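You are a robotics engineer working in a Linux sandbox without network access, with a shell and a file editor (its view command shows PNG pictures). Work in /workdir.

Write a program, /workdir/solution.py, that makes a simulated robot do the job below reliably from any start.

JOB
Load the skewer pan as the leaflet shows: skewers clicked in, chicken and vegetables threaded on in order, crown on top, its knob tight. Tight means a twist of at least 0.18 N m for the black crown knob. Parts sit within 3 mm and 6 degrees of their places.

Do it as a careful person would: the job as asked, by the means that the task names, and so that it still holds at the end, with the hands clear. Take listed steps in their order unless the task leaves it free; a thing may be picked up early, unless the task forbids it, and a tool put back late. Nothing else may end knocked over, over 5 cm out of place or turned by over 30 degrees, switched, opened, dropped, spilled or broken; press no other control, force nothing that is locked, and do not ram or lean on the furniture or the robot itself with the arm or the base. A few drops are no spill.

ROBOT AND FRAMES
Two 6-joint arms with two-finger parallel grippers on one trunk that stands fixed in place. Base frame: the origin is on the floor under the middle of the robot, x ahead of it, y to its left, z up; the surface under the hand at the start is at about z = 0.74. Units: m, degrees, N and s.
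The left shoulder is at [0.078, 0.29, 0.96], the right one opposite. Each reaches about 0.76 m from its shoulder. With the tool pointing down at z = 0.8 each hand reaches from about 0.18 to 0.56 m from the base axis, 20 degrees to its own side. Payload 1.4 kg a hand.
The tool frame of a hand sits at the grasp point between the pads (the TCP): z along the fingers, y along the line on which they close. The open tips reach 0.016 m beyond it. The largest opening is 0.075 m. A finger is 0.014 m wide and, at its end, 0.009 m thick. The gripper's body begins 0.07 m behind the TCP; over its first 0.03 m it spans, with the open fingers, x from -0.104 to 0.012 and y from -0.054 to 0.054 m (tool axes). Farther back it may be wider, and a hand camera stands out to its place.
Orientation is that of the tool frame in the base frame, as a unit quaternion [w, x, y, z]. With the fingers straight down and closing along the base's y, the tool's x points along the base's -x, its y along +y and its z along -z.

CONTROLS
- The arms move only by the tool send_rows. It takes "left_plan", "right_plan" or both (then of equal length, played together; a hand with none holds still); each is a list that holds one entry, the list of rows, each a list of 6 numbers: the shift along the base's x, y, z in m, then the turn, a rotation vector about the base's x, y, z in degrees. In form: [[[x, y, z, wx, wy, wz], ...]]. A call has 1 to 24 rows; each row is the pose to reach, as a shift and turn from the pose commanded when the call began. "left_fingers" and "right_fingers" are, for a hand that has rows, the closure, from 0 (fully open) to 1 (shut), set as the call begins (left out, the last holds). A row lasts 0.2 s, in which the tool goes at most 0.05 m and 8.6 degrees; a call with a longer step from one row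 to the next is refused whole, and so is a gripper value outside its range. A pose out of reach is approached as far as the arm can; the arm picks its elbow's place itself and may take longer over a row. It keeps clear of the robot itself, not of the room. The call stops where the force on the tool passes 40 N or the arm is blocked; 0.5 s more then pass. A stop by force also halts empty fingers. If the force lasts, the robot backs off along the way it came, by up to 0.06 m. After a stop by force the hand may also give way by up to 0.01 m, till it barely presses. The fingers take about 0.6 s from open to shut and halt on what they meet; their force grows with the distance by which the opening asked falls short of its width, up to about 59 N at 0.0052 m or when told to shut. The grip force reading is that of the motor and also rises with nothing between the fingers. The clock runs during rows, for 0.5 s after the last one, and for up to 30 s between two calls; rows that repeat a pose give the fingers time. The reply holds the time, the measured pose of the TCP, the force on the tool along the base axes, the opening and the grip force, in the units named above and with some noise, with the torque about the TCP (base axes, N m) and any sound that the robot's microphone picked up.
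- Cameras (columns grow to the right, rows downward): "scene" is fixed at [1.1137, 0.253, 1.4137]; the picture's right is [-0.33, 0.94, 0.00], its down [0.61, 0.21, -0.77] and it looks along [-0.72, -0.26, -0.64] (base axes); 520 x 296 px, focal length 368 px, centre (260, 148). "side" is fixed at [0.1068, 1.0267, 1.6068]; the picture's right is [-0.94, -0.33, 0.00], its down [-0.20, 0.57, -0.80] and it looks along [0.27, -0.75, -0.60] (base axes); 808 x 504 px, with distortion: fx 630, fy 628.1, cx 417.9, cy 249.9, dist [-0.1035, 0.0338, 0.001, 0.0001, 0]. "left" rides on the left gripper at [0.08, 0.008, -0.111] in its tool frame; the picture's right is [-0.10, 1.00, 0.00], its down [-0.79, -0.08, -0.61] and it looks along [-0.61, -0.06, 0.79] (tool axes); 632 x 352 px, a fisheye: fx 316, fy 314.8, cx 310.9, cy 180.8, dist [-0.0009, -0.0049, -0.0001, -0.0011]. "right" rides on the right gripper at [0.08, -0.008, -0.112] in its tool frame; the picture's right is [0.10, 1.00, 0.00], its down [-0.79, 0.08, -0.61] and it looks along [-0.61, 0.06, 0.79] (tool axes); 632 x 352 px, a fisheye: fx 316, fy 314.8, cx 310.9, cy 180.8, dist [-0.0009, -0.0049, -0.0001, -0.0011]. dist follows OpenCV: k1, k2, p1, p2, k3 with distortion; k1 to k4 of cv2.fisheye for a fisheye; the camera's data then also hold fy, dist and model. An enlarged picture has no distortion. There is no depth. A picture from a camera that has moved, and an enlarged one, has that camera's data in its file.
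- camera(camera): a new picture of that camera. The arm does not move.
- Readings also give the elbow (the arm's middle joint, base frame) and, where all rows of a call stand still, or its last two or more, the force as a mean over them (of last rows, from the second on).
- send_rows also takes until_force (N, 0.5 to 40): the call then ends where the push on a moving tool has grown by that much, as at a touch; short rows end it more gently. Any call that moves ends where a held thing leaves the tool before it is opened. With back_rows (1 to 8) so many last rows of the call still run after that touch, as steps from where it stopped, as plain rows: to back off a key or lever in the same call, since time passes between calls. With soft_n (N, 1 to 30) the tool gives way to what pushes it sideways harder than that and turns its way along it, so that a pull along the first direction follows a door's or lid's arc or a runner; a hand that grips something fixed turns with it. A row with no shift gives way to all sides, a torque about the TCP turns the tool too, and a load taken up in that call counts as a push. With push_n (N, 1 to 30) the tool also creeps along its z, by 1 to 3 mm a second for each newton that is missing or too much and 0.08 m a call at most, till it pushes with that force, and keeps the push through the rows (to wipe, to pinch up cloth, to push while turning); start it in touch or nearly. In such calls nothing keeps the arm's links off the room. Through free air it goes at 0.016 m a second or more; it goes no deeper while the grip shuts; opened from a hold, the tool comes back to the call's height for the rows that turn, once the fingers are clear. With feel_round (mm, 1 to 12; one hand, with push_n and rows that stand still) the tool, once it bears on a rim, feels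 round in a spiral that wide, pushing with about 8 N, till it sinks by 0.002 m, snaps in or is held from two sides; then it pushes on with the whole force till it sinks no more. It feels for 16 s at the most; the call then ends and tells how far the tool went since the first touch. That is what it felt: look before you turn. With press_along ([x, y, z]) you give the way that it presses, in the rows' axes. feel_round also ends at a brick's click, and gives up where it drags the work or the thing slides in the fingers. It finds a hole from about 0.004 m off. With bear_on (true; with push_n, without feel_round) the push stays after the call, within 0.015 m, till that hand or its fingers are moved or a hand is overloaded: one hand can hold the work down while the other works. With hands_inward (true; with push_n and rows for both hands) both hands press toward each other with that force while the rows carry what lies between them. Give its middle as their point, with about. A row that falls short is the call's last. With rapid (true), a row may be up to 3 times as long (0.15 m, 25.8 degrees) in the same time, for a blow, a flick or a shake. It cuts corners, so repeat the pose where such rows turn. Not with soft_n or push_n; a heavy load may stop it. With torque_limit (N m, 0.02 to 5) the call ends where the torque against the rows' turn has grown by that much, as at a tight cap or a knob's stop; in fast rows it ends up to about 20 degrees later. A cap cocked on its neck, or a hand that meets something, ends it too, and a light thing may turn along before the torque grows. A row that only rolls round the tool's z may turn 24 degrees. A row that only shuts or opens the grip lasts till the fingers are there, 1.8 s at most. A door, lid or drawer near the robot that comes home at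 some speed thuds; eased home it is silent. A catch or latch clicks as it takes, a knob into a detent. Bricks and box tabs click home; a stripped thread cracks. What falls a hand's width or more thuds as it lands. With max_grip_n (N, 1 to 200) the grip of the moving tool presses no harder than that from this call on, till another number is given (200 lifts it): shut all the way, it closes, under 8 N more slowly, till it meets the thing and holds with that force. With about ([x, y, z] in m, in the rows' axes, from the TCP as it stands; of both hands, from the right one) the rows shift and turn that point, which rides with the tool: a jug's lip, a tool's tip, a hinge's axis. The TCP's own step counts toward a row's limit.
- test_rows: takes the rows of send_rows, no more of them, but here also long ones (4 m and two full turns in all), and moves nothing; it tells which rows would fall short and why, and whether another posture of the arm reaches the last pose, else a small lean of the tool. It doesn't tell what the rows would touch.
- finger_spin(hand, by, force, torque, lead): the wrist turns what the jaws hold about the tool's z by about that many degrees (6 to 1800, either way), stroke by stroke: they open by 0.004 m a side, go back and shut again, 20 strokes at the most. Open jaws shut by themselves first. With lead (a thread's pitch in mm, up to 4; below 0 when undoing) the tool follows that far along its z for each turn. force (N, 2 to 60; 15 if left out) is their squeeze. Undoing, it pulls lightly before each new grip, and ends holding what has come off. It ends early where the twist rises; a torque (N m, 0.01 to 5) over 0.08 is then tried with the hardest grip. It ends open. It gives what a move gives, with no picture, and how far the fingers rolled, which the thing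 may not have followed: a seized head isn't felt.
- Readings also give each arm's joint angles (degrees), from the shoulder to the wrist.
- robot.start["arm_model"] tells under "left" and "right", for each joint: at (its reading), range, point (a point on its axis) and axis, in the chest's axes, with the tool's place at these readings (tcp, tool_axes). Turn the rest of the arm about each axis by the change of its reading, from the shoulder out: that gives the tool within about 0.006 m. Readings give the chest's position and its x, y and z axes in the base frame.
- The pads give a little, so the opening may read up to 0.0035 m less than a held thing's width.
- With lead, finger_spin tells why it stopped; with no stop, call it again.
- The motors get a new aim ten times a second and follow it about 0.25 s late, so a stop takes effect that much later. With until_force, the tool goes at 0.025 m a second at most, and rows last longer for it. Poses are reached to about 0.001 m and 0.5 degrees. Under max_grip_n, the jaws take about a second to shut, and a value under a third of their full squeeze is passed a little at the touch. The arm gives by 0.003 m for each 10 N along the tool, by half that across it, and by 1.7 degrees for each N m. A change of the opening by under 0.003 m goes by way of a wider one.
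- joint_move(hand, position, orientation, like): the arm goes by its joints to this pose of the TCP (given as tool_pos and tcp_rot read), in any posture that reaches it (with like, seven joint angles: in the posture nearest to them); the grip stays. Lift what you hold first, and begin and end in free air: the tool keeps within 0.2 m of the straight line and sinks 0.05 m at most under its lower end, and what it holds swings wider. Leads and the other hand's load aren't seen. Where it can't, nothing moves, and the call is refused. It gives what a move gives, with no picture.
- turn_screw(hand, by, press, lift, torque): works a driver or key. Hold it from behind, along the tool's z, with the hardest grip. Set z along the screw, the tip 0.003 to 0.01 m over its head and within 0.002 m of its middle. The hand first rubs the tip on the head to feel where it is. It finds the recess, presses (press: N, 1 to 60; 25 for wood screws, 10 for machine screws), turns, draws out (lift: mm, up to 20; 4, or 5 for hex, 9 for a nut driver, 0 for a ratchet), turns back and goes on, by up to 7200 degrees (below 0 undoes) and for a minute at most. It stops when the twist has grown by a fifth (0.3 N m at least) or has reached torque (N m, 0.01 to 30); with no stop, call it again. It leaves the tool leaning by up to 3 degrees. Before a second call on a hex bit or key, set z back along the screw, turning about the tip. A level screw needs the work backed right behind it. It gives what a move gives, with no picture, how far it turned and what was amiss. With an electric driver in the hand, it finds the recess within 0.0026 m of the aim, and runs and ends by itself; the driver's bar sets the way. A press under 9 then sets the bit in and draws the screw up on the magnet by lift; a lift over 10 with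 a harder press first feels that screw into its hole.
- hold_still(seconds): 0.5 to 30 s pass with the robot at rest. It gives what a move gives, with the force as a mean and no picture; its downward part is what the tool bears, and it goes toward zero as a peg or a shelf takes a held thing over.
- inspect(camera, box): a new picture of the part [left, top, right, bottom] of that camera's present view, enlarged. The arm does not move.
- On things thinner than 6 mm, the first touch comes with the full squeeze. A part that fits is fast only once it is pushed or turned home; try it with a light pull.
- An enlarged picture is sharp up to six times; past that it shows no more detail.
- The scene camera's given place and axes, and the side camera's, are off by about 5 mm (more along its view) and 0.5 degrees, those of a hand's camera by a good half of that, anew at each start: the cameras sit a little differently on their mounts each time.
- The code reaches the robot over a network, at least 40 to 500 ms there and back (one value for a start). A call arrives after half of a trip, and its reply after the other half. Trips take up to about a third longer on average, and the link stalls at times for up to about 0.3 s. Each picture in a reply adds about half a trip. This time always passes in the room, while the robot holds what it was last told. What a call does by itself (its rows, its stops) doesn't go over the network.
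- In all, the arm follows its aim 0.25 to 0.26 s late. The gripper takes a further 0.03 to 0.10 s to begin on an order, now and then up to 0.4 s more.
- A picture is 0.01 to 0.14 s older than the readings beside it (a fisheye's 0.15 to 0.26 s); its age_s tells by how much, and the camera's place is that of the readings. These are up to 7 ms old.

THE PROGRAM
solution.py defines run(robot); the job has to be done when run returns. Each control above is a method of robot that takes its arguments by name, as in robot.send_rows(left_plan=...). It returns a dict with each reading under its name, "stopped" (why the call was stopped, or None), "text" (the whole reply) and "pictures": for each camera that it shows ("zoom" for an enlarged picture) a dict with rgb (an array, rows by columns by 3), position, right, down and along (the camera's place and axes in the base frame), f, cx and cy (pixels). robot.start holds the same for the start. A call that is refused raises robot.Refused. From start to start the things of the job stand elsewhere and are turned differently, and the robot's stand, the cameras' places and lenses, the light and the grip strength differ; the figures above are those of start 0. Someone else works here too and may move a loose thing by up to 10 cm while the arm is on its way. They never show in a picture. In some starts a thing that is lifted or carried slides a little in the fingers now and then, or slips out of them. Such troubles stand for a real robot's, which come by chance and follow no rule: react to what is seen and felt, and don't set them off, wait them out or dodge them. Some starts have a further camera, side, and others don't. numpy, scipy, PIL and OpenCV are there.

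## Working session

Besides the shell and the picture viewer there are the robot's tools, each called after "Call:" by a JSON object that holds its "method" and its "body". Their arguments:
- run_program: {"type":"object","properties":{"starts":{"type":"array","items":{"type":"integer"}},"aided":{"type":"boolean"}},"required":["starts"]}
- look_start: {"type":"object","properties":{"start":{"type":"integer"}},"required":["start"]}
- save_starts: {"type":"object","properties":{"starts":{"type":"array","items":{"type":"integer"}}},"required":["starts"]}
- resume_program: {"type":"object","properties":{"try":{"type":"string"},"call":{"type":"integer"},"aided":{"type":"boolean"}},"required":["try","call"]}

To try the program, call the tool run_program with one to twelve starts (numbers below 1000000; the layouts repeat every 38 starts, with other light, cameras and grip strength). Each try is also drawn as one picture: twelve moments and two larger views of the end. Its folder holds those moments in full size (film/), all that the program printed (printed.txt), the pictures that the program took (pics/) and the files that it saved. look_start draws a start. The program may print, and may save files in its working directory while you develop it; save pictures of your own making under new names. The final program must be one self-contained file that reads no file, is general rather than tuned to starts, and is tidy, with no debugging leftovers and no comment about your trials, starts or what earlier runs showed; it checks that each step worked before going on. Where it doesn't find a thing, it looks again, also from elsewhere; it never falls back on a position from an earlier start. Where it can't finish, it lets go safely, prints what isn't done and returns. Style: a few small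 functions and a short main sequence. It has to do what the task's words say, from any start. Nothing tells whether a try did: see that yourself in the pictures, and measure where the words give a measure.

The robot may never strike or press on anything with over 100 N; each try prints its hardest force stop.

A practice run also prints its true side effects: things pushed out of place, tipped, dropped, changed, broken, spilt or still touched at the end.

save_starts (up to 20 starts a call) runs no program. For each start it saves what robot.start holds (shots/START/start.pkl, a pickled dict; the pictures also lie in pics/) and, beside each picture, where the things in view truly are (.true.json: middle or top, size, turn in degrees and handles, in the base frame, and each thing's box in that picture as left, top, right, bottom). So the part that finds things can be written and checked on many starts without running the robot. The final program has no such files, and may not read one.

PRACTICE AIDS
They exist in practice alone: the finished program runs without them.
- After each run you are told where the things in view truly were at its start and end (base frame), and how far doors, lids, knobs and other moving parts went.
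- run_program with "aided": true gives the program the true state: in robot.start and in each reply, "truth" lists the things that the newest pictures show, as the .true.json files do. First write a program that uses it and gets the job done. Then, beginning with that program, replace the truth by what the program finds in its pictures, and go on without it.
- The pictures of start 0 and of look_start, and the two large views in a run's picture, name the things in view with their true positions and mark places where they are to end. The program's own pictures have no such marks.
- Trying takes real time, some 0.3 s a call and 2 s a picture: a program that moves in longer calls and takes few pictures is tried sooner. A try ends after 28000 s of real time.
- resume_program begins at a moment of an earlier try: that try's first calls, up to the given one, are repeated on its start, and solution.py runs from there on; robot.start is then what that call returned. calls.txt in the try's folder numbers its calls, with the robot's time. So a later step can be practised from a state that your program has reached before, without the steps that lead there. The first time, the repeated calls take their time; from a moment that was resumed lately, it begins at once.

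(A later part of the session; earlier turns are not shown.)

```bash
cd /workdir; cat src/h_move.py src/i_survey.py
```

```text
# ---------------------------------------------------------------- handling

HANDOVER = np.array([0.33, 0.02, TABLE])
SQUEEZE = {"skewer": 200, "knob": 30}
# Where a part that does not go on is tried next: along and across the hand's heading, in units of its tolerance.
ASIDES = [(0, 0, 0), (1, 0, 0), (-1, 0, 0), (0, 1, 0), (0, -1, 0), (2, 0, 0), (-2, 0, 0)]


def raised(arm, pos, rot, height):
    """Joint angles high above a pose, clear of the robot and leaning more if the reach requires it."""
    out = (pos - arm.base) * FLAT
    pos = at_height(arm.base + unit(out) * max(length(out), 0.25), max(height, pos[2]))
    for more in range(0, 70, 4):
        lean = turn(np.cross(unit(out), UP) * np.radians(more))
        q = arm.solve(pos - unit(out) * 0.0004 * more, lean @ rot, arm.middle, margin=3.0, bend=42)
        if q is not None:
            return q
    raise Trouble("the %s arm does not reach over %s" % (arm.side, np.round(pos, 2)))


def travel(arm, pos, rot):
    """Go to a pose over the top of everything on the table."""
    height = 1.0 if arm.held and arm.held.kind == "skewer" else 0.97
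    end = arm.solve(pos, rot, arm.middle, margin=0.0)
    if end is None:
        raise Trouble("the %s arm does not reach %s" % (arm.side, np.round(pos, 2)))
    arm.swing(raised(arm, *arm.pose(), height), raised(arm, pos, rot, height), end)


def park(arm):
    outward = np.sign(arm.base[1]) * (50 if arm.side == "left" else 20)
    pos = arm.base + 0.28 * towards(outward) + UP
    if length(arm.pose()[0] - pos) > 0.03:
        travel(arm, pos, attitude(outward, 0))


def carry(job, arm, pos, rot):
    """Bring the held part to a pose, low over the table for as far as that way is clear."""
    (start, axes), path, radius = arm.pose(), [arm.links()], max(radius for _, radius in arm.held.columns())
    foot = start + axes @ arm.held.middle() - UP * arm.held.extent(axes)
    way, swing, lift = (pos - start) * FLAT, turn_of(rot @ axes.T), UP * (TABLE + 0.055 - foot[2])
    columns = job.columns() + [0, 0, 0, 0.02]
    count = int(max(length(way) / 0.035, np.degrees(length(swing)) / 6.5)) + 1
    for share in np.arange(1, count + 1) / count if abs(lift[2]) < 0.03 and arm.held.kind != "skewer" else []:
        pose = start + way * share + lift, turn(swing * share) @ axes
        room = room_at(foot + way * share, columns[columns[:, 2] > TABLE + 0.043]) - radius
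        if min(room, clearance(job, *pose, arm.gap, columns)) < 0.01 or (q := arm.solve(*pose, path[-1])) is None:
            break
        path.append(q)
    if len(path) > 1:
        arm.follow(eased(path))
    if len(path) > count:
        arm.go(pos, rot)
    else:
        travel(arm, pos, rot)


def see_again(job, arm, part, shift, tilt):
    """Measure a part anew and return the view; what the robot's beam hides is taken to lie flat on the table."""
    view, inward = arm.look(part.pos + UP * 0.018, 0.07 if part.kind == "crown" else 0.045 + shift), lean_of(arm.pose()[1]) < -5
    hidden = inward and not view.shows(part.pos + [-0.01, 0, 0.018])
    if not hidden and not (measure(view, part, shift, tilt) and (shift < 0.006 or part.support > 0.45)):
        raise Trouble("the %s is not where it was" % part.kind)
    if inward and part.pos[0] < BEAM[0] + 0.06 and job.off_board(part.pos) > 0.025:
        part.pos, part.rot = view.point(view.pixels(part.middle()), TABLE + part.size()[1] / 2) * FLAT + UP * TABLE, spin(bearing(part.rot[:, 0]))
    return view


def grasp(job, arm, part, rot):
    """Look at a part, bring the fingers round it and close them; a way that fails is kept in mind."""
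    def miss(shift, tilt):
        """See the part anew; how far the hand is from where it should take it."""
        view = see_again(job, arm, part, shift, tilt)
        if part.kind in FOOD and shift > 0.005 and -1 < lean_of(rot) < 32 and not looks_like(view, part, arm.grey):
            raise Trouble("the %s is something else" % part.kind)
        trace_arm(arm, "grasp", grasp_point(part, rot), rot)
        return arm.pose()[0] - grasp_point(part, rot)

    park(job.left if arm is job.right else job.right)
    arm.opening = opening_for(part, rot)
    job.botched.append((part.pos, rot))
    travel(arm, *approach(arm, part, rot)[0])
    miss(0.007, 6 if part.kind in FOOD else 2)
    arm.go(*approach(arm, part, rot)[1])
    for _ in range(3):
        arm.lower(grasp_point(part, rot) + way_out(rot) * 0.01, rot)
        left = miss(0.003, 2)
        if length(left - way_out(rot) * left[2]) < 0.0025:
            break
    for deeper in 0.001, 0.005:
        arm.go(grasp_point(part, rot) - way_out(rot) * deeper, rot, step=0.005, free=False)
        if (left := miss(0.002, 2))[2] < 0.003:
            break
    if length(left) > 0.009 or left[2] > 0.007:
        raise Trouble("the fingers do not get round the %s" % part.kind)
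    arm.grip(0, max_grip_n=SQUEEZE.get(part.kind, 45))
    if not grips(arm, part):
        arm.grip(opening_for(part))
        raise Trouble("the fingers have missed the %s" % part.kind)
    pos, axes = arm.pose()
    aside = (grasp_point(part, axes) - pos) @ axes * [0, 1, 0]
    arm.held = Part(part.kind, (part.pos - pos) @ axes - aside, axes.T @ part.rot)
    arm.held.support = 0.7


def take(job, arm, part, rot):
    """Grasp a part, lift it and make sure that it has come along."""
    grasp(job, arm, part, rot)
    job.parts.remove(part)
    arm.go(arm.pose()[0] + (UP if part.kind == "skewer" else way_out(rot)) * 0.035, rot, step=0.012)
    trace_arm(arm, "lifted")
    if not grips(arm, part):
        raise Trouble("the %s has not come along" % part.kind)
    job.botched.pop()


def grips(arm, part):
    """Whether the opening is that of fingers which hold the part."""
    return max(2 * part.size()[0] - 0.009, 0.002) < arm.gap < 2 * part.size()[0] + 0.006


def holding(arm, pos, rot):
    """The pose of the tool that gives the held part this position with the tool turned so."""
    return pos - rot @ arm.held.pos, rot


def upright(job, arm, rot):
    """The nearest attitude in which the held part stands upright, the crown with its eyelets over the skewers."""
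    axis = rot @ arm.held.rot[:, 2]
    rot = turn(unit(np.cross(axis, UP)) * np.arccos(min(axis[2], 1))) @ rot
    twist = bearing(job.pan()[1][:, 0]) - bearing(rot @ arm.held.rot[:, 0])
    return spin((twist + 60) % 120 - 60) @ rot if arm.held.kind == "crown" else rot


def offset(arm, seat):
    pos, rot = arm.pose()
    return pos + rot @ arm.held.pos - seat


def check(job, arm, close=True):
    """See the held part and the pan in one picture; tells whether the pan was seen."""
    view = arm.look(offset(arm, -UP * 0.005), 0.07 if arm.held.kind == "crown" else 0.05) if close else arm.look()
    measure_held(arm, view)
    return sight_pan(job, arm, view, 0.0003 if close else 0.002)


def line_up(job, spot, rot, tolerance):
    """Bring the held part to hover just over spot(); returns the attitude in which it is upright there."""
    arm = job.right
    for height in [0.014] + [0.008] * 5:
        if length(turn_of(upright(job, arm, rot) @ rot.T)) > np.radians(15):
            raise Trouble("the %s has turned in the fingers" % arm.held.kind)
        rot = upright(job, arm, rot)
        arm.lower(*holding(arm, spot() + UP * height, rot))
        if not check(job, arm) and not check(job, arm, close=False):
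            raise Trouble("the pan is not where it was")
        trace_hold(arm, spot())
        if height < 0.01 and length(offset(arm, spot()) * FLAT) < tolerance:
            break
    return rot


def slip_on(job, seat, rot, entry, depth, tolerance, home=lambda rot: True):
    """Line the held part up over seat() and lower it; it meets its counterpart at entry, and is in after depth.

    home(rot) then makes it fast and tells whether that worked. Returns the attitude of the tool.
    """
    arm = job.right
    carry(job, arm, *holding(arm, seat() + UP * (entry + 0.034), rot))
    if not check(job, arm, close=False):
        raise Trouble("the pan is not where it was")
    for aside in tolerance * np.array(ASIDES) @ spin(bearing(rot[:, 0])).T:
        rot = line_up(job, lambda: seat() + aside + UP * entry, rot, tolerance)
        arm.go(*holding(arm, seat() + aside + UP * (entry - 1.5 * depth - 0.007), rot), step=0.0042, free=False)
        check(job, arm)
        trace_hold(arm, seat() + UP * entry)
        off, tilt = offset(arm, seat()), arm.held.tilt(arm.pose()[1])
        if off[2] < entry - depth and length(off * FLAT) < 0.004 and tilt < 10 and home(rot):
            return rot
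        arm.go(arm.pose()[0] + UP * (entry + 0.015 - offset(arm, seat())[2]), rot, step=0.008, free=False)
    raise Trouble("the %s does not go on" % arm.held.kind)


def stuck(arm):
    """Whether the held part stays down when it is pulled lightly."""
    pos, rot = arm.pose()
    arm.follow(arm.straight(pos + UP * 0.013, rot, 0.004), free=False)
    trace_arm(arm, "pulled", pos, rot)
    return arm.pose()[0][2] < pos[2] + 0.0045


def press(arm, pos, rot, force):
    arm.follow(arm.straight(pos, rot)[-1:] * 2, push=force, free=False)


def clutch(job, rot, leg):
    """Take hold of the pan or of a skewer in it, at the first pose of a leg."""
    if rot is None:
        raise Trouble("there is no way to take hold in the pan")
    trace_plan("clutch", [rot])
    park(job.left)
    arm = job.right
    arm.opening, hold = PINCH, leg(rot)[0][0][0] - job.pan()[0]
    travel(arm, job.pan()[0] + hold + UP * 0.08, rot)
    for height, doubt in (0.055, 0.002), (0, 0.0005):
        if not sight_pan(job, arm, arm.look(), doubt):
            raise Trouble("the pan is not where it was")
        arm.lower(job.pan()[0] + hold + UP * height, rot)
        trace_arm(arm, "clutch", job.pan()[0] + hold + UP * height, rot)
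    if length(arm.pose()[0] - job.pan()[0] - hold) > 0.008:
        raise Trouble("the fingers are in the way of something")
    arm.grip(0, max_grip_n=200)


def let_go(arm):
    """Ease off and open the fingers where they are."""
    arm.follow([arm.links()], free=False)
    arm.grip(min(arm.gap + 0.022, OPENING))
    arm.held = None


def rise(arm, height):
    """Leave the work, as far towards that height as the arm reaches."""
    pos, rot = arm.pose()
    for lift in np.arange(height - pos[2], 0, -0.01):
        if arm.solve(pos + way_out(rot) * lift, rot, margin=0.0, bend=min(arm.links()[2] - 3, 38)) is not None:
            return arm.go(pos + way_out(rot) * lift, rot, step=0.025)


def set_down(job, arm, spot, rot):
    """Put the held part down on a spot; if it is tilted, it tips flat as the fingers open."""
    held = arm.held
    pos = spot + UP * held.extent(rot) - rot @ held.middle()
    carry(job, arm, pos + UP * 0.04, rot)
    arm.lower(pos + way_out(rot) * 0.01, rot)
    arm.go(pos - UP * 0.002, rot, step=0.005, free=False)
    part = Part(held.kind, at_height(offset(arm, ORIGIN), spot[2]), spin(bearing(arm.pose()[1] @ held.rot[:, 0])))
    let_go(arm)
    job.parts.append(part)
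    rise(arm, TABLE + 0.08)


def put_aside(job, arm, spots=()):
    """Lay the held part flat on one of these spots, or else on any free one."""
    spots = list(spots) + free_spots(job, arm.held, HANDOVER) + free_spots(job, arm.held, arm.pose()[0] * FLAT)
    for spot, tilt in product(spots, (7, 20, 38) if arm.held.kind in FOOD else (7,)):
        leans = [lean for lean in LEANS if arm.held.tilt(attitude(0, lean)) < tilt]
        _, rot = plan(arm, (spot, putting(job, arm.held, spot, TABLE + 0.08)), leans=leans)
        if rot is not None:
            trace_plan("put " + str(spot * 1000), [rot])
            return set_down(job, arm, spot, rot)
    raise Trouble("there is no room to put the %s down" % arm.held.kind)


def slide(job, part, least):
    """Slide a piece of food to a handier place; tells whether there was a way with more than the least rating."""
    rating, level, arm, leg = best_slide(job, part)
    if rating <= least:
        return False
    trace_plan("slide %s %s" % (arm.side, (leg(level)[0][2][0] - leg(level)[0][1][0]) * 1000), [level])
    park(job.left if arm is job.right else job.right)
    arm.grip(0.001)
    travel(arm, *leg(level)[0][0])
    for height in 0.014, 0.008:
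        see_again(job, arm, part, 0.005, 2)
        (pos, rot), (end, _) = leg(level)[0][1:]
        arm.go(pos + way_out(rot) * height, rot, step=0.005)
        trace_arm(arm, "slide", pos, rot)
    arm.go(pos - UP * 0.006, rot, step=0.005, free=False, push=2.0)
    trace_arm(arm, "pressed", pos, rot)
    arm.go(end - UP * 0.006, rot, step=0.006, free=False, push=2.0)
    trace_arm(arm, "slid", end, rot)
    arm.go(end + way_out(rot) * 0.04, rot, step=0.012)
    part.pos = part.pos + end - pos
    see_again(job, arm, part, 0.01, 2)
    return True


def shift_part(job, parts, spots):
    """Carry whichever of the parts either hand takes best to one of spots(part); tells whether that could be done."""
    for rating, rot, arm, part in sorted([(*best_take(job, part), part) for part in parts], key=lambda option: -option[0]):
        if rating < 0.006 and part.kind in FOOD and spots(part) and slide(job, part, 1.5 * rating):
            _, rot, arm = best_take(job, part)
        if rot is not None and (goals := spots(part)):
            trace_plan("pass " + arm.side, [rot])
            take(job, arm, part, rot)
            put_aside(job, arm, goals)
            return True
    return False


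def uncover(job, part):
    """Move away a small neighbour that keeps the hands from a part; tells whether that could be done."""
    near = sorted(job.without(part).loose("knob", *FOOD), key=lambda other: length(other.pos - part.pos))[:4]
    for count, other in enumerate(near if best_take(job, part)[1] is None else [], 1):
        if best_take(job.without(*near[:count]), part)[1] is not None:
            return shift_part(job, [other], lambda _: free_spots(job, other, HANDOVER, np.array([[*part.pos, 0.15]])))
    return False


# ---------------------------------------------------------------- surveying

# Places of the left hand (x, y), its heading and its lean; the right hand's are mirrored.
OVERLOOKS = [(0.48, 0.28, -110, -25), (0.42, 0.08, -110, -20), (0.32, 0.2, -100, -25), (0.36, 0.42, -90, -25),
             (0.48, 0.12, 90, -25)]


def overlooks(job, arm):
    """Take the camera over its half of the table, from other places in each survey, and yield the views."""
    side = np.sign(arm.base[1])
    for x, y, heading, lean in OVERLOOKS:
        pos = np.array([x, side * y, 1.05]) + 0.05 * min(job.surveys, 1) * towards(110.0 * job.surveys)
        arm.swing(raised(arm, *arm.pose(), 1.0), raised(arm, pos, attitude(side * heading, lean), 1.05))
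        yield overview(arm)


def overview(arm):
    view = arm.look()
    if arm.held:
        hide_held(arm, view)
    return view


def calibrate(job, arm):
    """Learn from several views of the pan where the hand and its camera truly are; returns the views that show it."""
    arm.cov[:15, :15] += 0.2 * arm.first_cov[:15, :15]
    middle, views = np.r_[arm.state[15:17], TABLE], []
    for swerve, lean, height in (0, 10, 1.02), (-45, 0, 1.0), (-15, 30, 1.02), (45, 0, 1.0), (15, 20, 1.08), (0, 15, 1.0):
        poses = (viewpoint(arm, middle + UP * 0.03, attitude(bearing(middle - arm.base) + swerve, lean + more), height)
                 for more in range(0, 50, 5))
        postures = (arm.solve(pos, rot, arm.middle) for pos, rot in poses if length((pos - arm.base) * FLAT) > 0.2)
        q = next((q for q in postures if q is not None), None)
        if q is not None:
            arm.swing(raised(arm, *arm.pose(), 0.99), q)
            view = overview(arm)
            found = None if views else spot_pan(job, view, middle)
            if found and arm is job.right:
                arm.expect_pan(*found, 0.04)
            if (views or found or arm is job.left) and sight_pan(job, arm, view, found=found):
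                views.append(view)
    arm.calibrated |= len(views) > 2
    return views


def find_pan(job):
    """Search for the pan, calibrate the right arm by it and tell by the handle which socket is which."""
    park(job.left)
    arm = job.right
    views = calibrate(job, arm) if arm.calibrated else []
    if len(views) < 3 and (found := next(filter(None, (spot_pan(job, view) for view in overlooks(job, arm))), None)):
        arm.expect_pan(*found, 0.04)
        views = calibrate(job, arm)
    if len(views) < 3:
        raise Trouble("the pan is not found")
    pos, rot = job.pan()
    votes = [sum(locate(view, handle_shape, pos, rot @ spin(third), [0.002] * 3 + [0.1, 0.1, 1])[2] for view in views)
             for third in (0, 120, 240)]
    trace_arm(job.right, "votes %s" % np.round(votes, 1))
    arm.state[17] += 120 * np.argmax(np.add(votes, [max(job.stacks) >= 0, 0, 0]))


def scan(job, arm):
    """Look over one half of the table for loose parts."""
    park(job.left if arm is job.right else job.right)
    if not arm.calibrated:
        arm.expect_pan(*job.pan(), 0.002)
        travel(arm, arm.base + [0.25, -0.15, 1.04], attitude(-35, 10))
        calibrate(job, arm)
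    for view in overlooks(job, arm):
        for index, count in enumerate(job.stacks):
            if count > 0:
                view.hide(np.vstack([ring(job.socket(index) + UP * z, 0.028, 12)[:, 0] for z in (0, 0.005 + PIECE * count)]))
        spot_hardware(job, arm, view, "block")
        if min(job.stacks) < len(LAYERS):
            spot_food(job, arm, view)
        for kind in "board", "crown", "knob":
            if kind not in job.mounted:
                spot_hardware(job, arm, view, kind)
        spot_skewers(job, arm, view)


def piece_seated(job, index):
    """Whether the next piece of a skewer is seen in its place."""
    piece, seat = Part(LAYERS[job.stacks[index]][index], job.next_seat(index)), job.next_seat(index)
    view = job.right.look(seat + UP * 0.015, 0.045)
    seen = measure(view, piece, 0.002, 2) and piece.support > 0.45 and length(piece.pos - seat) < 0.005
    trace_arm(job.right, "seated %s %.2f %s" % (seen, piece.support, (piece.pos - seat) * 1000))
    return seen


def visit(job, point):
    """Take the right hand's camera to several views of a point in the pan, pausing at each."""
    arm = job.right
    for swerve in 0, -40, 40:
        poses = (viewpoint(arm, point, attitude(bearing(point - arm.base) + swerve, lean), 0.95) for lean in range(0, 50, 5))
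        for pose in islice((pose for pose in poses if arm.solve(*pose, arm.middle) is not None), 1):
            travel(arm, *pose)
            if sight_pan(job, arm, arm.look(), 0.001):
                yield


def review(job, index):
    """See what has come of the unfinished work at a socket."""
    if job.stacks[index] > 0 or job.stacks[index] == 0 and job.clicked(index):
        job.stacks[index] += job.stacks[index] < len(LAYERS) and any(
            piece_seated(job, index) for _ in visit(job, job.next_seat(index)))
    elif any(skewer_at(job.right, job.socket(index)) for _ in visit(job, job.socket(index))):
        job.stacks[index] = 0
    else:
        job.stacks[index], job.sounds[index][:] = -1, []


def survey(job):
    """Find the pan, free the hands and find all the loose parts anew."""
    find_pan(job)
    if job.right.held and job.right.held.kind == "skewer":
        return
    if job.current is not None and not job.right.held:
        review(job, job.current)
    job.current = None
    for arm in job.right, job.left:
        if arm.held:
            put_aside(job, arm)
    job.parts = job.loose("board")
    for count, arm in enumerate([job.right, job.left] * 2):
        if job.missing() or count == 1 and min(job.stacks) < len(LAYERS):
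            job.surveys += count == 2
            scan(job, arm)
    job.places += [job.pan()[0][:2]] + [part.pos[:2] for part in job.parts]
    trace_parts(job)
```

```bash
cd /workdir; cat src/j_steps.py
```

```text
# ---------------------------------------------------------------- the steps of the leaflet

TIGHT = 0.26


def move_pan(job):
    """Draw the pan by its post, or turn it by its rim, so that the right arm reaches all sockets well.

    Tells whether it has been moved.
    """
    for shift, twist, blockers in pan_moves(job):
        track = pan_track(job, shift, twist) + [0, 0, 0, 0.01]
        if towing(job.without(*blockers), shift, twist)[0] > 0.003 and all(
                shift_part(job, [part], lambda part: free_spots(job, part, part.pos, track)) for part in blockers):
            break
    else:
        return False
    _, rot, leg = towing(job, shift, twist)
    clutch(job, rot, leg)
    arm, middle = job.right, job.pan()[0]
    trace_arm(arm, "wanted %s %.1f" % ((job.pan()[0] + shift) * 1000, arm.state[17] + twist))
    pos = arm.pose()[0]
    for share in 0.34, 0.67, 1:
        goal, axes = swung(middle + share * shift, pos + share * shift, rot, share * twist)
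        arm.go(goal, axes, step=0.01, free=False)
    arm.go(goal + (goal - arm.pose()[0]) * FLAT, axes, step=0.01, free=False)
    trace_arm(arm, "drag", goal, axes)
    let_go(arm)
    arm.expect_pan(middle + shift, spin(twist) @ job.pan()[1], 0.01)
    rise(arm, TABLE + 0.2)
    find_pan(job)
    trace_arm(arm, "found %s %.1f" % (job.pan()[0] * 1000, arm.state[17]))
    return True


def make_room(job):
    """Move away the parts near the pan that could not be taken well once it is loaded."""
    loaded, pos = copy(job), job.pan()[0]
    loaded.stacks = [len(LAYERS)] * 3
    for part in job.loose("knob", *FOOD):
        if length((part.pos - pos) * FLAT) < 0.2 and best_take(loaded, part)[0] < 0.005:
            shift_part(job, [part], lambda part: free_spots(job, part, part.pos, np.array([[*pos, 0.15]])))


def route(job, part, seat, leg):
    """The rating and the attitude of the best way for the right hand to take a part and bring it to the seat."""
    arm, first = job.right, taking(job, job.right, part)

    def both(rot):
        twist = job.right.state[17] - bearing(part.rot[:, 0])
        swerve = bearing(-rot[:, 0]) + twist - bearing(seat - arm.base)
        (poses, room), (more, space) = first(rot), leg(spin(twist - 120 * round(swerve / 120)) @ rot)
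        return poses + more, min(room, space)

    stages = [(part.pos, both)] if part.kind == "crown" else [(part.pos, first), (seat, leg)]
    return plan(arm, *stages, leans=(WORKING_LEANS if part.kind in FOOD else LEANS) if part.tilt() < 9 else [])


def handovers(job, part, seat, leg, least):
    """The free spots from which the right hand could bring the part to the seat with more than the least rating."""
    rated = [(route(job.without(part), Part(part.kind, spot), seat, leg)[0], spot)
             for spot in free_spots(job, part, HANDOVER)]
    return [spot for rating, spot in sorted(rated, key=lambda option: -round(option[0], 3)) if rating > least]


def fetch(job, kind, seat, top, without=None):
    """Get a part of this kind into the right hand; returns the attitude in which to bring it to the seat.

    A part that lies out of reach, tilted or awkwardly is first moved to a better spot.
    """
    arm = job.right
    for attempt in range(8):
        leg = putting(job, Part(kind, seat), seat, top, without)
        if arm.held:
            rot = best_heading(arm, seat, 0, lambda rot: leg(upright(job, arm, rot)))[1]
            if rot is not None:
                trace_plan("deliver", [upright(job, arm, rot)])
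                return upright(job, arm, rot)
            if kind == "skewer":
                raise Trouble("the skewer cannot be brought to its socket")
            put_aside(job, arm)
        routes = [(*route(job, part, seat, leg), part) for part in job.loose(kind)]
        rating, rot, part = max(routes, key=lambda option: option[0], default=(0, None, None))
        awkward = kind != "skewer" and (rot is None or attempt == 0 and rating < 0.6 * plan(arm, (seat, leg))[0])
        if awkward and shift_part(job, job.loose(kind), lambda part: handovers(job, part, seat, leg, 1.4 * rating)):
            continue
        if rot is not None:
            trace_plan(kind + " %.1f" % (rating * 1000), [rot])
            take(job, arm, part, rot)
        elif not any(uncover(job, part) for part in job.loose(kind)):
            break
    raise Trouble("no %s is found within reach" % kind)


def latch(job, index, pos, rot):
    """Press a skewer down, harder and harder, until it snaps in; tells whether it has."""
    for force in 3, 6, 10, 14:
        if not job.clicked(index):
            press(job.right, pos, rot, force)
    return job.clicked(index)


def click_in(job, index):
    """Bring a skewer to its socket, unless one stands in it, and click it in."""
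    arm, seat = job.right, lambda: job.socket(index)
    if job.stacks[index] < 0:
        rot = fetch(job, "skewer", seat(), TABLE + 0.175)
        job.attend(index)
        slip_on(job, seat, rot, SPIGOT, 0.006, 0.0013, lambda rot: latch(job, index, *holding(arm, seat(), rot)))
        job.stacks[index] = 0
    else:
        job.attend(index)
        leg = clutching(job, seat() + UP * (SKEWER - 0.024))
        clutch(job, rot := plan(arm, (seat(), leg))[1], leg)
        latch(job, index, arm.pose()[0], rot)
    let_go(arm)
    rise(arm, TABLE + 0.185)
    if not job.clicked(index):
        raise Trouble("the skewer is not latched")


def thread(job, index):
    """Put the next piece on a skewer and take it down as far as there is room for the hand."""
    arm, seat = job.right, lambda: job.next_seat(index)
    kind, entry = LAYERS[job.stacks[index]][index], SKEWER - COLLAR - PIECE * job.stacks[index]
    rot = fetch(job, kind, seat() + UP * (entry - 0.04), TABLE + 0.195, index)
    job.attend(index)
    rot = slip_on(job, seat, rot, entry, 0.005, 0.0015)
    columns, height = job.columns(index), entry - 0.02
    while height > 0.006 and clearance(job, *holding(arm, seat() + UP * (height - 0.003), rot), arm.gap + 0.022, columns) > 0.003:
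        height -= 0.003
    trace_arm(arm, "drop %.3f" % height)
    arm.go(*holding(arm, seat() + UP * height, rot), step=0.012, free=False)
    let_go(arm)
    seated = piece_seated(job, index)
    rise(arm, TABLE + 0.185)
    if not seated and not any(piece_seated(job, index) for _ in visit(job, seat())):
        raise Trouble("the %s is not seen in its place" % kind)
    job.stacks[index] += 1


def put_crown(job):
    def settle(rot):
        press(arm, *holding(arm, seat(), rot), 2)
        check(job, arm)
        trace_hold(arm, seat())
        return offset(arm, seat())[2] < 0.003

    arm, seat = job.right, lambda: job.pan()[0] + UP * SHOULDER
    rot = fetch(job, "crown", seat(), TABLE + 0.205)
    slip_on(job, seat, rot, STUD_TOP - SHOULDER, 0.008, 0.0012, settle)
    job.mounted.append("crown")
    let_go(arm)
    rise(arm, TABLE + 0.2)


def arc(arm, axis, pos, rot, first, last):
    """Joint angles that swing a pose about the vertical through a point; None if they are out of reach."""
    path = [arm.middle]
    for angle in np.linspace(first, last, int(abs(last - first) / 7) + 2):
        path.append(arm.solve(*swung(axis, pos, rot, angle), path[-1], margin=2.0, bend=31))
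        if path[-1] is None:
            return None
    return path[1:]


def start_knob(job):
    """Set the knob on the stud and turn it until its thread holds against a light pull."""
    def catch(rot):
        pos = holding(arm, seat() + UP * THREAD, rot)[0]
        press(arm, pos, rot, 2)
        trace_hold(arm, seat())
        path = next(filter(None, (arc(arm, seat(), pos, rot, 0, -angle) for angle in (60, 45, 30))), [arm.links()])
        arm.follow(path, push=2.0, free=False)
        trace_hold(arm, seat())
        return stuck(arm)

    arm, seat = job.right, lambda: job.pan()[0] + UP * (SHOULDER + HUB)
    rot = fetch(job, "knob", seat(), TABLE + 0.21)
    slip_on(job, seat, spin(30) @ rot, STUD_TOP - SHOULDER - HUB, 0.0, 0.0012, catch)
    job.mounted.append("knob")
    let_go(arm)
    rise(arm, TABLE + 0.21)


def knob_height(job, view):
    """How far the knob on the stud is above the crown; None if it is not seen there."""
    seat = job.pan()[0] + UP * (SHOULDER + HUB)
    spread = [0.0002, 0.0002, 0.004, 0.1, 0.1, 8]
    pos, rot, support = best_fit(locate(view, knob_shape, seat + UP * 0.003, spin(angle), spread) for angle in (0, 20, 40))
    trace("knob", view, knob_shape, pos, rot, support)
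    return max(pos[2] - seat[2], 0) if support > 0.35 else None


def turn_knob(arm, path):
    """Turn the knob along a path a little at a time and let go; tells whether it has resisted enough."""
    twists = []
    for first in range(1, len(path), 3):
        arm.follow(path[first:first + 3], push=1.0, free=False)
        axis = arm.pose()[1][:, 2]
        twist = (-axis @ arm.reply[arm.side + "_torque"] - arm.friction[5] * STIFFNESS[5]) / -axis[2]
        twists.append(twist)
        if twist > TIGHT:
            break
    trace_arm(arm, "stroke %s %s" % (np.array(twists) * 100, arm.friction * 100))
    let_go(arm)
    return twist > TIGHT


def tighten(job):
    """Turn the knob down, stroke by stroke, until it sits on the crown and is tight."""
    def stroke(first, last, height):
        seat = job.pan()[0] + UP * (SHOULDER + HUB + height)
        return arc(arm, seat, grasp_point(Part("knob", seat), rot), rot, first, last)

    arm, height, tight = job.right, THREAD, False
    heading = bearing(job.pan()[0] - arm.base)
    for half, lean in product((90, 60, 30), range(0, 55, 5)):
        rot = attitude(heading, lean)
        if stroke(half, -half, 0.03) and stroke(half, -half, 0):
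            break
    else:
        raise Trouble("the knob is out of reach")
    trace_plan("tighten %d" % half, [rot])
    arm.opening = 0.05
    travel(arm, *arm.pose(stroke(half, half, 0.03)[0]))
    for _ in range(1500 // half):
        view = arm.look(job.pan()[0] + UP * 0.16, 0.08)
        if not sight_pan(job, arm, view, 0.002):
            raise Trouble("the pan is not where it was")
        height = height if (seen := knob_height(job, view)) is None else seen
        trace_arm(arm, "knob height %.1f pan %.1f" % (height * 1000, arm.state[17]))
        if tight and height < 0.0015:
            job.mounted.append("tight")
            return rise(arm, TABLE + 0.22)
        arm.go(*arm.pose(stroke(half, half, height)[0]), step=0.012, free=False)
        arm.grip(0, max_grip_n=SQUEEZE["knob"])
        if not grips(arm, Part("knob", ORIGIN)):
            job.mounted = ["crown"] if seen is None else job.mounted
            raise Trouble("the fingers have missed the knob")
        tight = turn_knob(arm, stroke(half, -half, height))
        arm.follow(stroke(bearing(-arm.pose()[1][:, 0] @ spin(heading)), half, height), free=False)
    raise Trouble("the knob does not get tight")


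# ---------------------------------------------------------------- main sequence

def steps_left(job):
    """The steps that are still to do, in the leaflet's order: a name, a function and its further arguments.

    Of the three sockets the farthest comes first, so that the hand need not reach past the others.
    """
    order = sorted(range(3), key=lambda index: (job.stacks[index], -length(job.socket(index) - job.right.base)))
    steps = [("skewer %d" % (index + 1), click_in, index) for index in order if not job.clicked(index) and not job.mounted]
    steps += [("%s on skewer %d" % (kinds[index], index + 1), thread, index) for layer, kinds in enumerate(LAYERS)
              for index in order if job.stacks[index] <= layer]
    return steps + [step for step in (("crown", put_crown), ("knob", start_knob), ("tight", tighten))
                    if step[0] not in job.mounted]


def withdraw(job):
    """Take the hands up, open unless they carry something; a knob that its thread holds is left on the stud."""
    arm = job.right
    if arm.held and arm.held.kind == "knob" and length(offset(arm, job.pan()[0] + UP * STUD_TOP)) < 0.01 and stuck(arm):
        job.mounted.append("knob")
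        let_go(arm)
    for arm in job.left, job.right:
        if not (arm.held and grips(arm, arm.held)) and arm.opening == 0:
            let_go(arm)
        rise(arm, TABLE + 0.22)


def take_stock(job):
    withdraw(job)
    survey(job)
    if not job.right.held and not job.mounted:
        for _ in range(3):
            if not move_pan(job):
                break
        make_room(job)


def clear_hands(job):
    for action in withdraw, lambda job: [put_aside(job, arm) for arm in (job.left, job.right) if arm.held], lambda job: [park(arm) for arm in (job.left, job.right)]:
        try:
            action(job)
        except (Trouble, job.right.robot.Refused) as trouble:
            print("While clearing the hands:", trouble)


def run(robot):
    robot = Spy(robot)
    job, setbacks = Job(robot), Counter()
    while steps_left(job) and setbacks[len(steps_left(job))] < 5:
        try:
            take_stock(job)
            while steps_left(job):
                name, step, *arguments = steps_left(job)[0]
                print("STEP", name, job.right.reply["clock"])
                step(job, *arguments)
                job.current = None
        except (Trouble, robot.Refused) as trouble:
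            print("TROUBLE Looking again, as", trouble)
            setbacks[len(steps_left(job))] += 1
            job.surveys += 1
    clear_hands(job)
    print("Not done: " + ", ".join(step[0] for step in steps_left(job)) if steps_left(job) else "The pan is loaded.")
```

```bash
cd /workdir; cat lg.sh ctx.sh; ls runs | grep ^046; ls runs/046_start155 | head -8; ls runs/046_start155 | grep -v '^t[0-9]'; ./lg.sh 046 'stroke|knob height' 170 | tail -60
```

```text
#!/bin/bash
# lg.sh run pattern
for d in /workdir/runs/$1_start*; do echo "== $(basename $d)"; grep -E "${2:-TROUB|SOUND|Not done|loaded|While}" $d/log.txt | cut -c1-${3:-170}; done
#!/bin/bash
# ctx.sh run_start nth-trouble before [width]: log lines before the nth trouble, without search noise
f=/workdir/runs/$1/log.txt
n=$(grep -n "TROUB" $f | sed -n ${2}p | cut -d: -f1)
head -n $n $f | grep -vE "peaks|tint|REACH|out of reach" | tail -n ${3:-20} | cut -c1-${4:-160}
046_start152
046_start153
046_start154
046_start155
046_start167
046_start172
046_start173
046_start176
046_start177
046_start187
calls.txt
film
film.png
log.txt
pics
printed.txt
solution.py
survey1.pkl
calls.txt
film
film.png
log.txt
pics
printed.txt
solution.py
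survey1.pkl
survey2.pkl
views.pkl
  stroke [ 4.4  4.1 -0.3 -1.1  1.4  0.4] [ 23.7 168.5 112.0 104.5  88.1  76.9] t 2417.1 p [ 555.9 -140.5  918.3] F [-13.5, -9.8, 0.2] gap 0.0307 []
  knob height 3.5 pan -94.8 t 2424.1 p [ 558.6 -146.4  920.8] F [-16.2, -0.6, -4.3] gap 0.0528 []
  stroke [ 1.8  2.1  4.3  1.0  6.2 -6.4] [ 23.7 168.5 112.0 104.5  88.1  76.9] t 2437.9 p [ 556.0 -141.4  918.8] F [-13.5, -9.2, -1.0] gap 0.0306 []
  knob height 3.1 pan -94.8 t 2445.0 p [ 558.7 -146.4  920.0] F [-16.7, -0.9, -4.3] gap 0.0526 []
  stroke [ 8.0  4.1 -3.8 -5.8 -2.1 -4.0] [ 23.7 168.5 112.0 104.5  88.1  76.9] t 2458.6 p [ 555.2 -140.2  917.7] F [-13.6, -8.4, -0.5] gap 0.0308 []
  knob height 2.8 pan -94.8 t 2465.7 p [ 560.4 -147.1  920.6] F [-17.3, -1.3, -3.9] gap 0.053 []
  stroke [ 7.7  3.9  2.6 -5.4  3.0 -0.3] [ 23.7 168.5 112.0 104.5  88.1  76.9] t 2479.2 p [ 555.8 -140.7  916.6] F [-13.3, -9.4, -0.8] gap 0.0307 []
  knob height 2.4 pan -94.8 t 2486.2 p [ 559.8 -146.0  920.5] F [-17.4, -1.2, -3.7] gap 0.0527 []
  stroke [18.9  5.8 -2.3  3.6 -0.9  0.4] [ 23.7 168.5 112.0 104.5  88.1  76.9] t 2500.1 p [ 552.7 -137.9  918.1] F [-13.5, -8.0, 0.4] gap 0.0304 []
  knob height 2.1 pan -94.8 t 2507.3 p [ 557.3 -147.0  918.8] F [-16.6, -0.9, -3.0] gap 0.053 []
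  stroke [10.2  0.7 12.6  4.2 -3.9  6.9] [ 23.7 168.5 112.0 104.5  88.1  76.9] t 2521.2 p [ 554.9 -140.2  916.9] F [-7.8, -5.6, 0.3] gap 0.0304 []
  knob height 1.7 pan -94.8 t 2528.1 p [ 558.0 -145.2  919.3] F [-17.1, -0.8, -3.6] gap 0.0527 []
  stroke [ 7.7  6.2 -1.8 -7.6 -2.8  5.7] [ 23.7 168.5 112.0 104.5  88.1  76.9] t 2541.9 p [ 554.0 -138.7  918.3] F [-13.2, -8.5, 0.1] gap 0.031 []
  knob height 1.4 pan -94.6 t 2549.0 p [ 561.1 -144.9  919.3] F [-16.1, -0.4, -2.3] gap 0.0528 []
  stroke [18.8  8.6  1.1 -8.2 -8.7 -6.9] [ 23.7 168.5 112.0 104.5  88.1  76.9] t 2563.0 p [ 554.6 -139.5  916.8] F [-14.0, -8.8, 0.3] gap 0.0305 []
  knob height 1.2 pan -95.0 t 2570.2 p [ 560.2 -146.6  920.1] F [-12.8, -0.3, -2.9] gap 0.0529 []
  stroke [ 6.7 11.2 -2.0 -6.2 -8.0 -4.9] [ 23.7 168.5 112.0 104.5  88.1  76.9] t 2583.9 p [ 555.8 -140.3  916.2] F [-13.3, -8.0, -0.7] gap 0.0305 []
  knob height 0.8 pan -94.9 t 2591.0 p [ 558.5 -145.8  919.7] F [-17.0, -0.1, -3.9] gap 0.0528 []
  stroke [ -4.0  -6.9  -5.8 -12.4  -5.7  -2.9] [ 23.7 168.5 112.0 104.5  88.1  76.9] t 2604.8 p [ 554.2 -139.5  909.4] F [-12.6, -9.2, -5.3] gap 0.0308 []
  knob height 0.4 pan -94.9 t 2611.7 p [ 559.4 -146.2  916.8] F [-15.7, -0.6, -3.1] gap 0.0527 []
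  stroke [12.8  2.3  7.2  9.7 40.1] [ 23.7 168.5 112.0 104.5  88.1  76.9] t 2623.8 p [ 555.6 -141.3  914.3] F [-10.6, -7.5, 0.4] gap 0.0308 []
  knob height 0.4 pan -94.8 t 2630.0 p [ 559.3 -146.7  917.9] F [-16.5, -0.9, -3.1] gap 0.0529 []
== 046_start187
  knob height 5.8 pan -94.3 t 1550.3 p [477.6 -82.6 948.6] F [-14.2, -5.3, -4.8] gap 0.0501 []
  stroke [  4.9  -2.9  -2.0 -13.3  -8.0  -1.0] [ 13.4 175.9 104.7 124.4  75.0  83.2] t 1564.5 p [476.6 -84.2 924.1] F [-11.8, -7.5, 0.4] gap 0.0309 []
  knob height 5.7 pan -94.6 t 1572.2 p [477.2 -84.0 926.1] F [-14.1, -5.9, -5.2] gap 0.053 []
  stroke [ -3.7  -5.1   0.6  -8.4 -12.6   2.5] [ 13.4 175.9 104.7 124.4  75.0  83.2] t 1585.8 p [476.0 -84.0 923.6] F [-12.6, -8.6, 0.4] gap 0.0308 []
  knob height 5.4 pan -94.5 t 1593.9 p [476.5 -83.7 925.2] F [-12.7, -4.5, -3.3] gap 0.0527 []
  stroke [ -0.3  -0.8  -2.8  -6.6 -21.5  -8.7] [ 13.4 175.9 104.7 124.4  75.0  83.2] t 1607.4 p [476.9 -84.6 923.5] F [-13.7, -9.8, 0.0] gap 0.0308 []
  knob height 5.1 pan -94.5 t 1615.1 p [477.6 -84.6 925.0] F [-13.0, -4.5, -3.1] gap 0.0528 []
  stroke [ -7.7  -2.2  -6.3  -6.0 -11.8  -3.5] [ 13.4 175.9 104.7 124.4  75.0  83.2] t 1629.2 p [475.9 -84.1 924.5] F [-12.1, -8.5, 0.4] gap 0.0308 []
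  knob height 4.8 pan -94.5 t 1637.3 p [476.8 -84.5 924.1] F [-14.0, -5.4, -5.0] gap 0.0531 []
  stroke [ -2.3  -4.3  -5.6  -7.4 -12.8  -4.4] [ 13.4 175.9 104.7 124.4  75.0  83.2] t 1650.4 p [475.9 -83.7 921.2] F [-11.8, -8.8, 0.3] gap 0.0307 []
  knob height 4.3 pan -94.5 t 1658.5 p [478.4 -82.5 924.0] F [-6.6, -2.5, -2.2] gap 0.0528 []
  stroke [ -2.3  -4.9  -5.0 -10.4 -10.3 -12.1] [ 13.4 175.9 104.7 124.4  75.0  83.2] t 1672.2 p [476.7 -83.9 923.3] F [-12.4, -9.1, -0.1] gap 0.0308 []
  knob height 4.2 pan -94.6 t 1680.5 p [476.7 -84.0 923.7] F [-11.3, -4.3, -3.2] gap 0.0528 []
  stroke [  0.6   6.5  -1.5  -2.9 -10.6  -9.4] [ 13.4 175.9 104.7 124.4  75.0  83.2] t 1694.5 p [476.3 -84.5 922.6] F [-14.1, -9.6, -0.3] gap 0.0307 []
  knob height 3.5 pan -94.5 t 1702.4 p [476.6 -84.4 924.4] F [-15.2, -5.7, -5.3] gap 0.0527 []
  stroke [ 7.3  7.4 -6.3 -6.5 -5.7 -8.1] [ 13.4 175.9 104.7 124.4  75.0  83.2] t 1716.2 p [475.9 -83.4 920.4] F [-12.5, -9.0, 0.4] gap 0.0309 []
  knob height 3.4 pan -94.5 t 1723.8 p [477.3 -84.2 922.1] F [-13.7, -4.9, -4.0] gap 0.0528 []
  stroke [ -4.8  -3.6  -0.9  -0.4  -4.4 -17.8] [ 13.4 175.9 104.7 124.4  75.0  83.2] t 1737.3 p [476.9 -84.3 922.3] F [-13.3, -10.0, 0.8] gap 0.0308 []
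  knob height 3.1 pan -94.5 t 1745.0 p [476.7 -84.6 922.7] F [-15.3, -4.6, -5.2] gap 0.0526 []
  stroke [ -0.2  -1.8  -4.4  -5.7 -13.4 -10.7] [ 13.4 175.9 104.7 124.4  75.0  83.2] t 1758.8 p [476.6 -84.3 920.3] F [-12.8, -9.6, 1.1] gap 0.0308 []
  knob height 2.7 pan -94.5 t 1766.6 p [478.5 -83.4 922.5] F [-9.1, -3.7, -1.6] gap 0.0528 []
  stroke [ -1.9   2.4  -2.1  -4.2 -10.4  -8.2] [ 13.4 175.9 104.7 124.4  75.0  83.2] t 1780.0 p [475.7 -83.4 919.7] F [-12.8, -9.3, -0.1] gap 0.0309 []
  knob height 2.4 pan -94.5 t 1787.8 p [476.4 -84.9 921.8] F [-14.0, -6.0, -4.4] gap 0.053 []
  stroke [  2.7 -10.5  -7.4 -11.0 -11.3 -14.3] [ 13.4 175.9 104.7 124.4  75.0  83.2] t 1801.6 p [476.3 -83.9 922.2] F [-10.6, -9.0, 0.2] gap 0.0307 []
  knob height 2.1 pan -94.6 t 1809.3 p [478.5 -84.5 921.6] F [-12.7, -4.5, -3.7] gap 0.0525 []
  stroke [  6.5 -12.8  -0.1  -6.8  -1.1  -9.3] [ 13.4 175.9 104.7 124.4  75.0  83.2] t 1822.9 p [476.6 -84.3 919.2] F [-12.1, -8.4, 0.6] gap 0.031 []
  knob height 1.8 pan -94.5 t 1830.6 p [476.9 -84.8 921.1] F [-14.8, -5.4, -4.0] gap 0.0527 []
  stroke [-0.9 -6.5 -6.8 -7.7 -7.8 -5.2] [ 13.4 175.9 104.7 124.4  75.0  83.2] t 1844.4 p [476.7 -84.6 920.7] F [-11.7, -8.8, 0.9] gap 0.031 []
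  knob height 1.4 pan -94.5 t 1852.1 p [476.7 -84.0 921.1] F [-11.6, -3.7, -4.2] gap 0.0528 []
  stroke [  3.6  -4.9   2.1  -5.5 -13.3 -12.8] [ 13.4 175.9 104.7 124.4  75.0  83.2] t 1865.5 p [475.5 -83.4 919.9] F [-13.6, -8.3, -0.6] gap 0.0308 []
  knob height 1.1 pan -94.5 t 1873.5 p [476.3 -85.6 921.3] F [-15.7, -6.1, -4.2] gap 0.0527 []
  stroke [-7.7  0.6  2.3  0.4  1.6 -7.1] [ 13.4 175.9 104.7 124.4  75.0  83.2] t 1887.2 p [475.7 -83.3 921.3] F [-11.8, -9.2, 0.5] gap 0.0307 []
  knob height 0.8 pan -94.5 t 1895.1 p [476.3 -84.9 920.2] F [-13.0, -3.9, -3.4] gap 0.0526 []
  stroke [  1.9   1.4  -3.1  -5.3 -15.3 -23.0] [ 13.4 175.9 104.7 124.4  75.0  83.2] t 1909.1 p [476.6 -84.1 918.5] F [-14.4, -9.4, -0.7] gap 0.0305 []
  knob height 0.4 pan -94.6 t 1917.2 p [476.6 -84.7 919.8] F [-14.2, -5.4, -4.3] gap 0.053 []
  stroke [-8.5 -6.4 -0.1 25.1 51.4] [ 13.4 175.9 104.7 124.4  75.0  83.2] t 1929.4 p [476.7 -84.3 919.2] F [-12.2, -8.8, 0.1] gap 0.0306 []
  knob height 0.2 pan -94.5 t 1936.2 p [476.7 -84.6 919.5] F [-14.5, -5.6, -5.6] gap 0.0531 []
```

```bash
cd /workdir; for r in 043 044 046; do for d in runs/${r}_start*; do echo "$(basename $d) $(grep -E 'tighten' $d/log.txt | tail -1) | $(grep -E 'stroke' $d/log.txt | tail -2 | sed 's/\] \[.*//; s/stroke//' | tr '\n' ' ') | $(grep 'knob height' $d/log.txt | tail -2 | awk '{print $3, $5}' | tr '\n' ' ')"; done; done | cut -c1-200; cat runs/046_start155/printed.txt | tail; ls runs/046_start155/film; tail -3 runs/046_start155/calls.txt | cut -c1-300
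```

```text
043_start106 plan tighten 90 [(5, 27)] |    [-2.2 -2.3 -2.2  0.6 -3.9 -2.6 -0.1 -4.8 -6.4    [-1.7  1.8 -1.0  4.2 -1.1 -0.5 15.3 37.1  | 0.5 -89.8 0.0 -89.9 
043_start79 plan tighten 60 [(20, 29)] |    [ 2.5 -3.0 -3.2 -3.4  5.1  6.5    [ 1.3  4.3 -0.3 11.1 26.6  | 0.8 -95.7 0.6 -95.9 
043_start80  |  | 
043_start81 plan tighten 60 [(10, 21)] |    [ 4.8 -3.4 -2.7 -6.8 -5.7 -6.9    [-8.5 -7.9 -5.0  4.5 30.4  | 1.1 -91.3 0.9 -91.4 
043_start82 plan tighten 90 [(10, 13)] |    [-3.8  1.3  5.0  2.8  2.6  1.8  6.7  9.1  5.2    [ 1.1  8.6  5.6  1.9  4.8 -2.2  8.7 29.0  | 0.7 269.9 0.3 270.1 
043_start83 plan tighten 60 [(25, 17)] |    [6.7 4.7 2.7 1.0 5.5 3.5    [ 7.1  6.7 19.4 35.7  | 0.9 -136.0 0.7 -136.1 
043_start84 plan tighten 60 [(20, 26)] |  | 6.0 -87.1 
043_start85 plan tighten 60 [(25, 8)] |    [ 4.4  3.8 -1.5 -1.2  5.8  5.5    [ 1.7 -0.4  7.1  7.4 23.6 51.7  | 1.4 -38.2 1.1 -38.4 
043_start86  |  | 
043_start87 plan tighten 90 [(5, 14)] |    [-2.0  2.1 -3.7 -1.2  2.2 -0.6  4.7  4.3 -7.5    [-3.4 -1.1  5.0 -0.5  0.1 13.2 34.4  | 0.1 271.2 0.0 271.0 
043_start88 plan tighten 90 [(10, 16)] |    [-0.9  1.8  4.1  2.1  1.2  6.7  4.6 10.6 21.3    [21.7 53.0  | 0.8 -85.0 0.6 -85.1 
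043_start89 plan tighten 60 [(10, 19)] |    [ 1.6  0.7 -2.4 -7.6 -3.1  4.4    [-3.7  1.2  6.5 22.1 53.7  | 0.6 -105.9 0.1 -105.9 
044_start118 plan tighten 90 [(0, 17)] |    [ 0.9  3.1 -1.9  2.0  0.3  1.0  2.0 -3.1 -2.2    [ 1.3  6.1  5.1  2.2  2.0 12.1 35.6  | 0.4 261.2 0.0 261.1 
044_start131 plan tighten 60 [(25, 6)] |    [ -6.5   2.8  -0.6  -2.7 -13.7 -13.9    [ 3.9  0.1 -1.7  5.5 28.6  | 1.4 -71.6 1.3 -71.6 
044_start134  |  | 
044_start135  |  | 
044_start138  |  | 
044_start139  |  | 
044_start140 plan tighten 60 [(20, 26)] |    [  3.9   1.2  -9.8  -8.9  -7.9 -10.6    [-1.9 -7.4  2.3  8.6 38.5  | 1.3 -86.0 1.3 -86.0 
044_start146 plan tighten 60 [(20, 27)] |    [-4.3  2.4 -0.6 -3.0 -2.6  1.8    [-0.3 -2.9  5.9 17.7 48.1  | 0.8 -121.4 0.8 -121.6 
044_start148 plan tighten 60 [(10, 38)] |    [-2.4 -2.4 -3.3 -5.9 -6.4 -9.2    [ 2.7  3.7  8.4 33.8  | 0.6 -88.1 0.4 -88.2 
044_start149  |  | 
044_start150 plan tighten 60 [(10, 16)] |    [ -5.0  -1.1  -4.1  -5.4 -11.0  -6.6    [-9.4 -3.5  3.8 24.5 33.7  | 1.4 -107.1 1.2 -107.2 
044_start151 plan tighten 60 [(15, 20)] |    [ 5.5  3.3  5.2  5.6  0.8 -7.0    [ 9.1  4.1  5.2  6.6 25.5 57.2  | 0.4 -117.6 0.1 -117.6 
046_start152 plan tighten 60 [(10, 18)] |    [  1.6   0.8  -6.4  -5.5 -15.2 -14.5    [ 1.6 -5.3 -0.9 19.8 31.8  | 0.3 -94.0 0.4 -94.2 
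046_start153 plan tighten 90 [(10, 30)] |    [-4.5 -4.0 -7.3 -2.0 -3.3 -6.2 -3.4  3.4 -6.6    [-0.7  1.6 -2.2  3.4 -1.9 10.9 32.5  | 0.4 -91.1 0.1 -91.2 
046_start154 plan tighten 90 [(5, 27)] |    [ 4.6  1.7 -3.0 -1.0  0.6 -3.7 -4.8  0.4 -1.4    [-2.9 -6.1  1.8 -2.5 -1.8  3.0 22.5 54.6  | 0.1 -84.7 0.0 -84.8 
046_start155 plan tighten 60 [(25, 29)] |    [10.8  0.3  1.5 -7.6 -7.3  1.9    [ 3.7  5.4  8.9 26.1  | 0.8 -96.9 0.6 -96.9 
046_start167  |  | 
046_start172 plan tighten 90 [(0, 24)] |    [-5.0 -0.2  0.8 -2.0 -1.2 -2.1  0.8 -1.1 -0.1    [ 3.1 -1.2 -0.2 -5.0  1.0 11.0 37.8  | 0.0 -89.4 0.0 -89.6 
046_start173 plan tighten 60 [(45, 5)] |    [ 9.1  7.0  0.1 -5.6 -6.6 -4.3    [17.0  7.5 17.1 16.5 44.4  | 0.8 -45.1 0.3 -45.3 
046_start176 plan tighten 90 [(0, 10)] |    [-1.7 -6.7 -2.8 -2.8 -4.0 -4.8 -0.0  0.8 -2.2    [-2.6  1.2  2.1 -1.8 -2.7  9.4 35.0  | 0.1 280.0 0.0 280.2 
046_start177 plan tighten 60 [(35, 17)] |    [ -4.0  -6.9  -5.8 -12.4  -5.7  -2.9    [12.8  2.3  7.2  9.7 40.1  | 0.4 -94.9 0.4 -94.8 
046_start187 plan tighten 60 [(15, 28)] |    [  1.9   1.4  -3.1  -5.3 -15.3 -23.0    [-8.5 -6.4 -0.1 25.1 51.4  | 0.4 -94.6 0.2 -94.5 
00_0s.png
01_57s.png
02_113s.png
03_198s.png
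04_309s.png
05_487s.png
06_687s.png
07_893s.png
08_1102s.png
09_1367s.png
10_1682s.png
11_1981s.png
1052 1974.3 s send_rows
1053 1975.3 s send_rows
1054 1980.8 s send_rows
```

```bash
cd /workdir; ./lg.sh 046 'TROUB|While|Not done' 200
```

```text
== 046_start152
== 046_start153
== 046_start154
TROUBLE Looking again, as the right arm is held back by the robot's body
== 046_start155
TROUBLE Looking again, as the carrot is not where it was
== 046_start167
TROUBLE Looking again, as no skewer is found within reach
TROUBLE Looking again, as no skewer is found within reach
TROUBLE Looking again, as no skewer is found within reach
TROUBLE Looking again, as no skewer is found within reach
TROUBLE Looking again, as no skewer is found within reach
Not done: skewer 2, skewer 1, skewer 3, squash on skewer 2, courgette on skewer 1, chicken on skewer 3, carrot on skewer 2, chicken on skewer 1, courgette on skewer 3, courgette on skewer 2, carrot on
== 046_start172
TROUBLE Looking again, as the fingers do not get round the chicken
TROUBLE Looking again, as the carrot is not where it was
TROUBLE Looking again, as the crown is not where it was
== 046_start173
TROUBLE Looking again, as the skewer is not where it was
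== 046_start176
== 046_start177
TROUBLE Looking again, as the left arm does not reach [0.7 0.1 0.8]
TROUBLE Looking again, as the crown has not come along
TROUBLE Looking again, as the right arm was stopped: stopped in row 2 (right hand): the held thing left the tool; the commanded pose is now the measured one
== 046_start187
```

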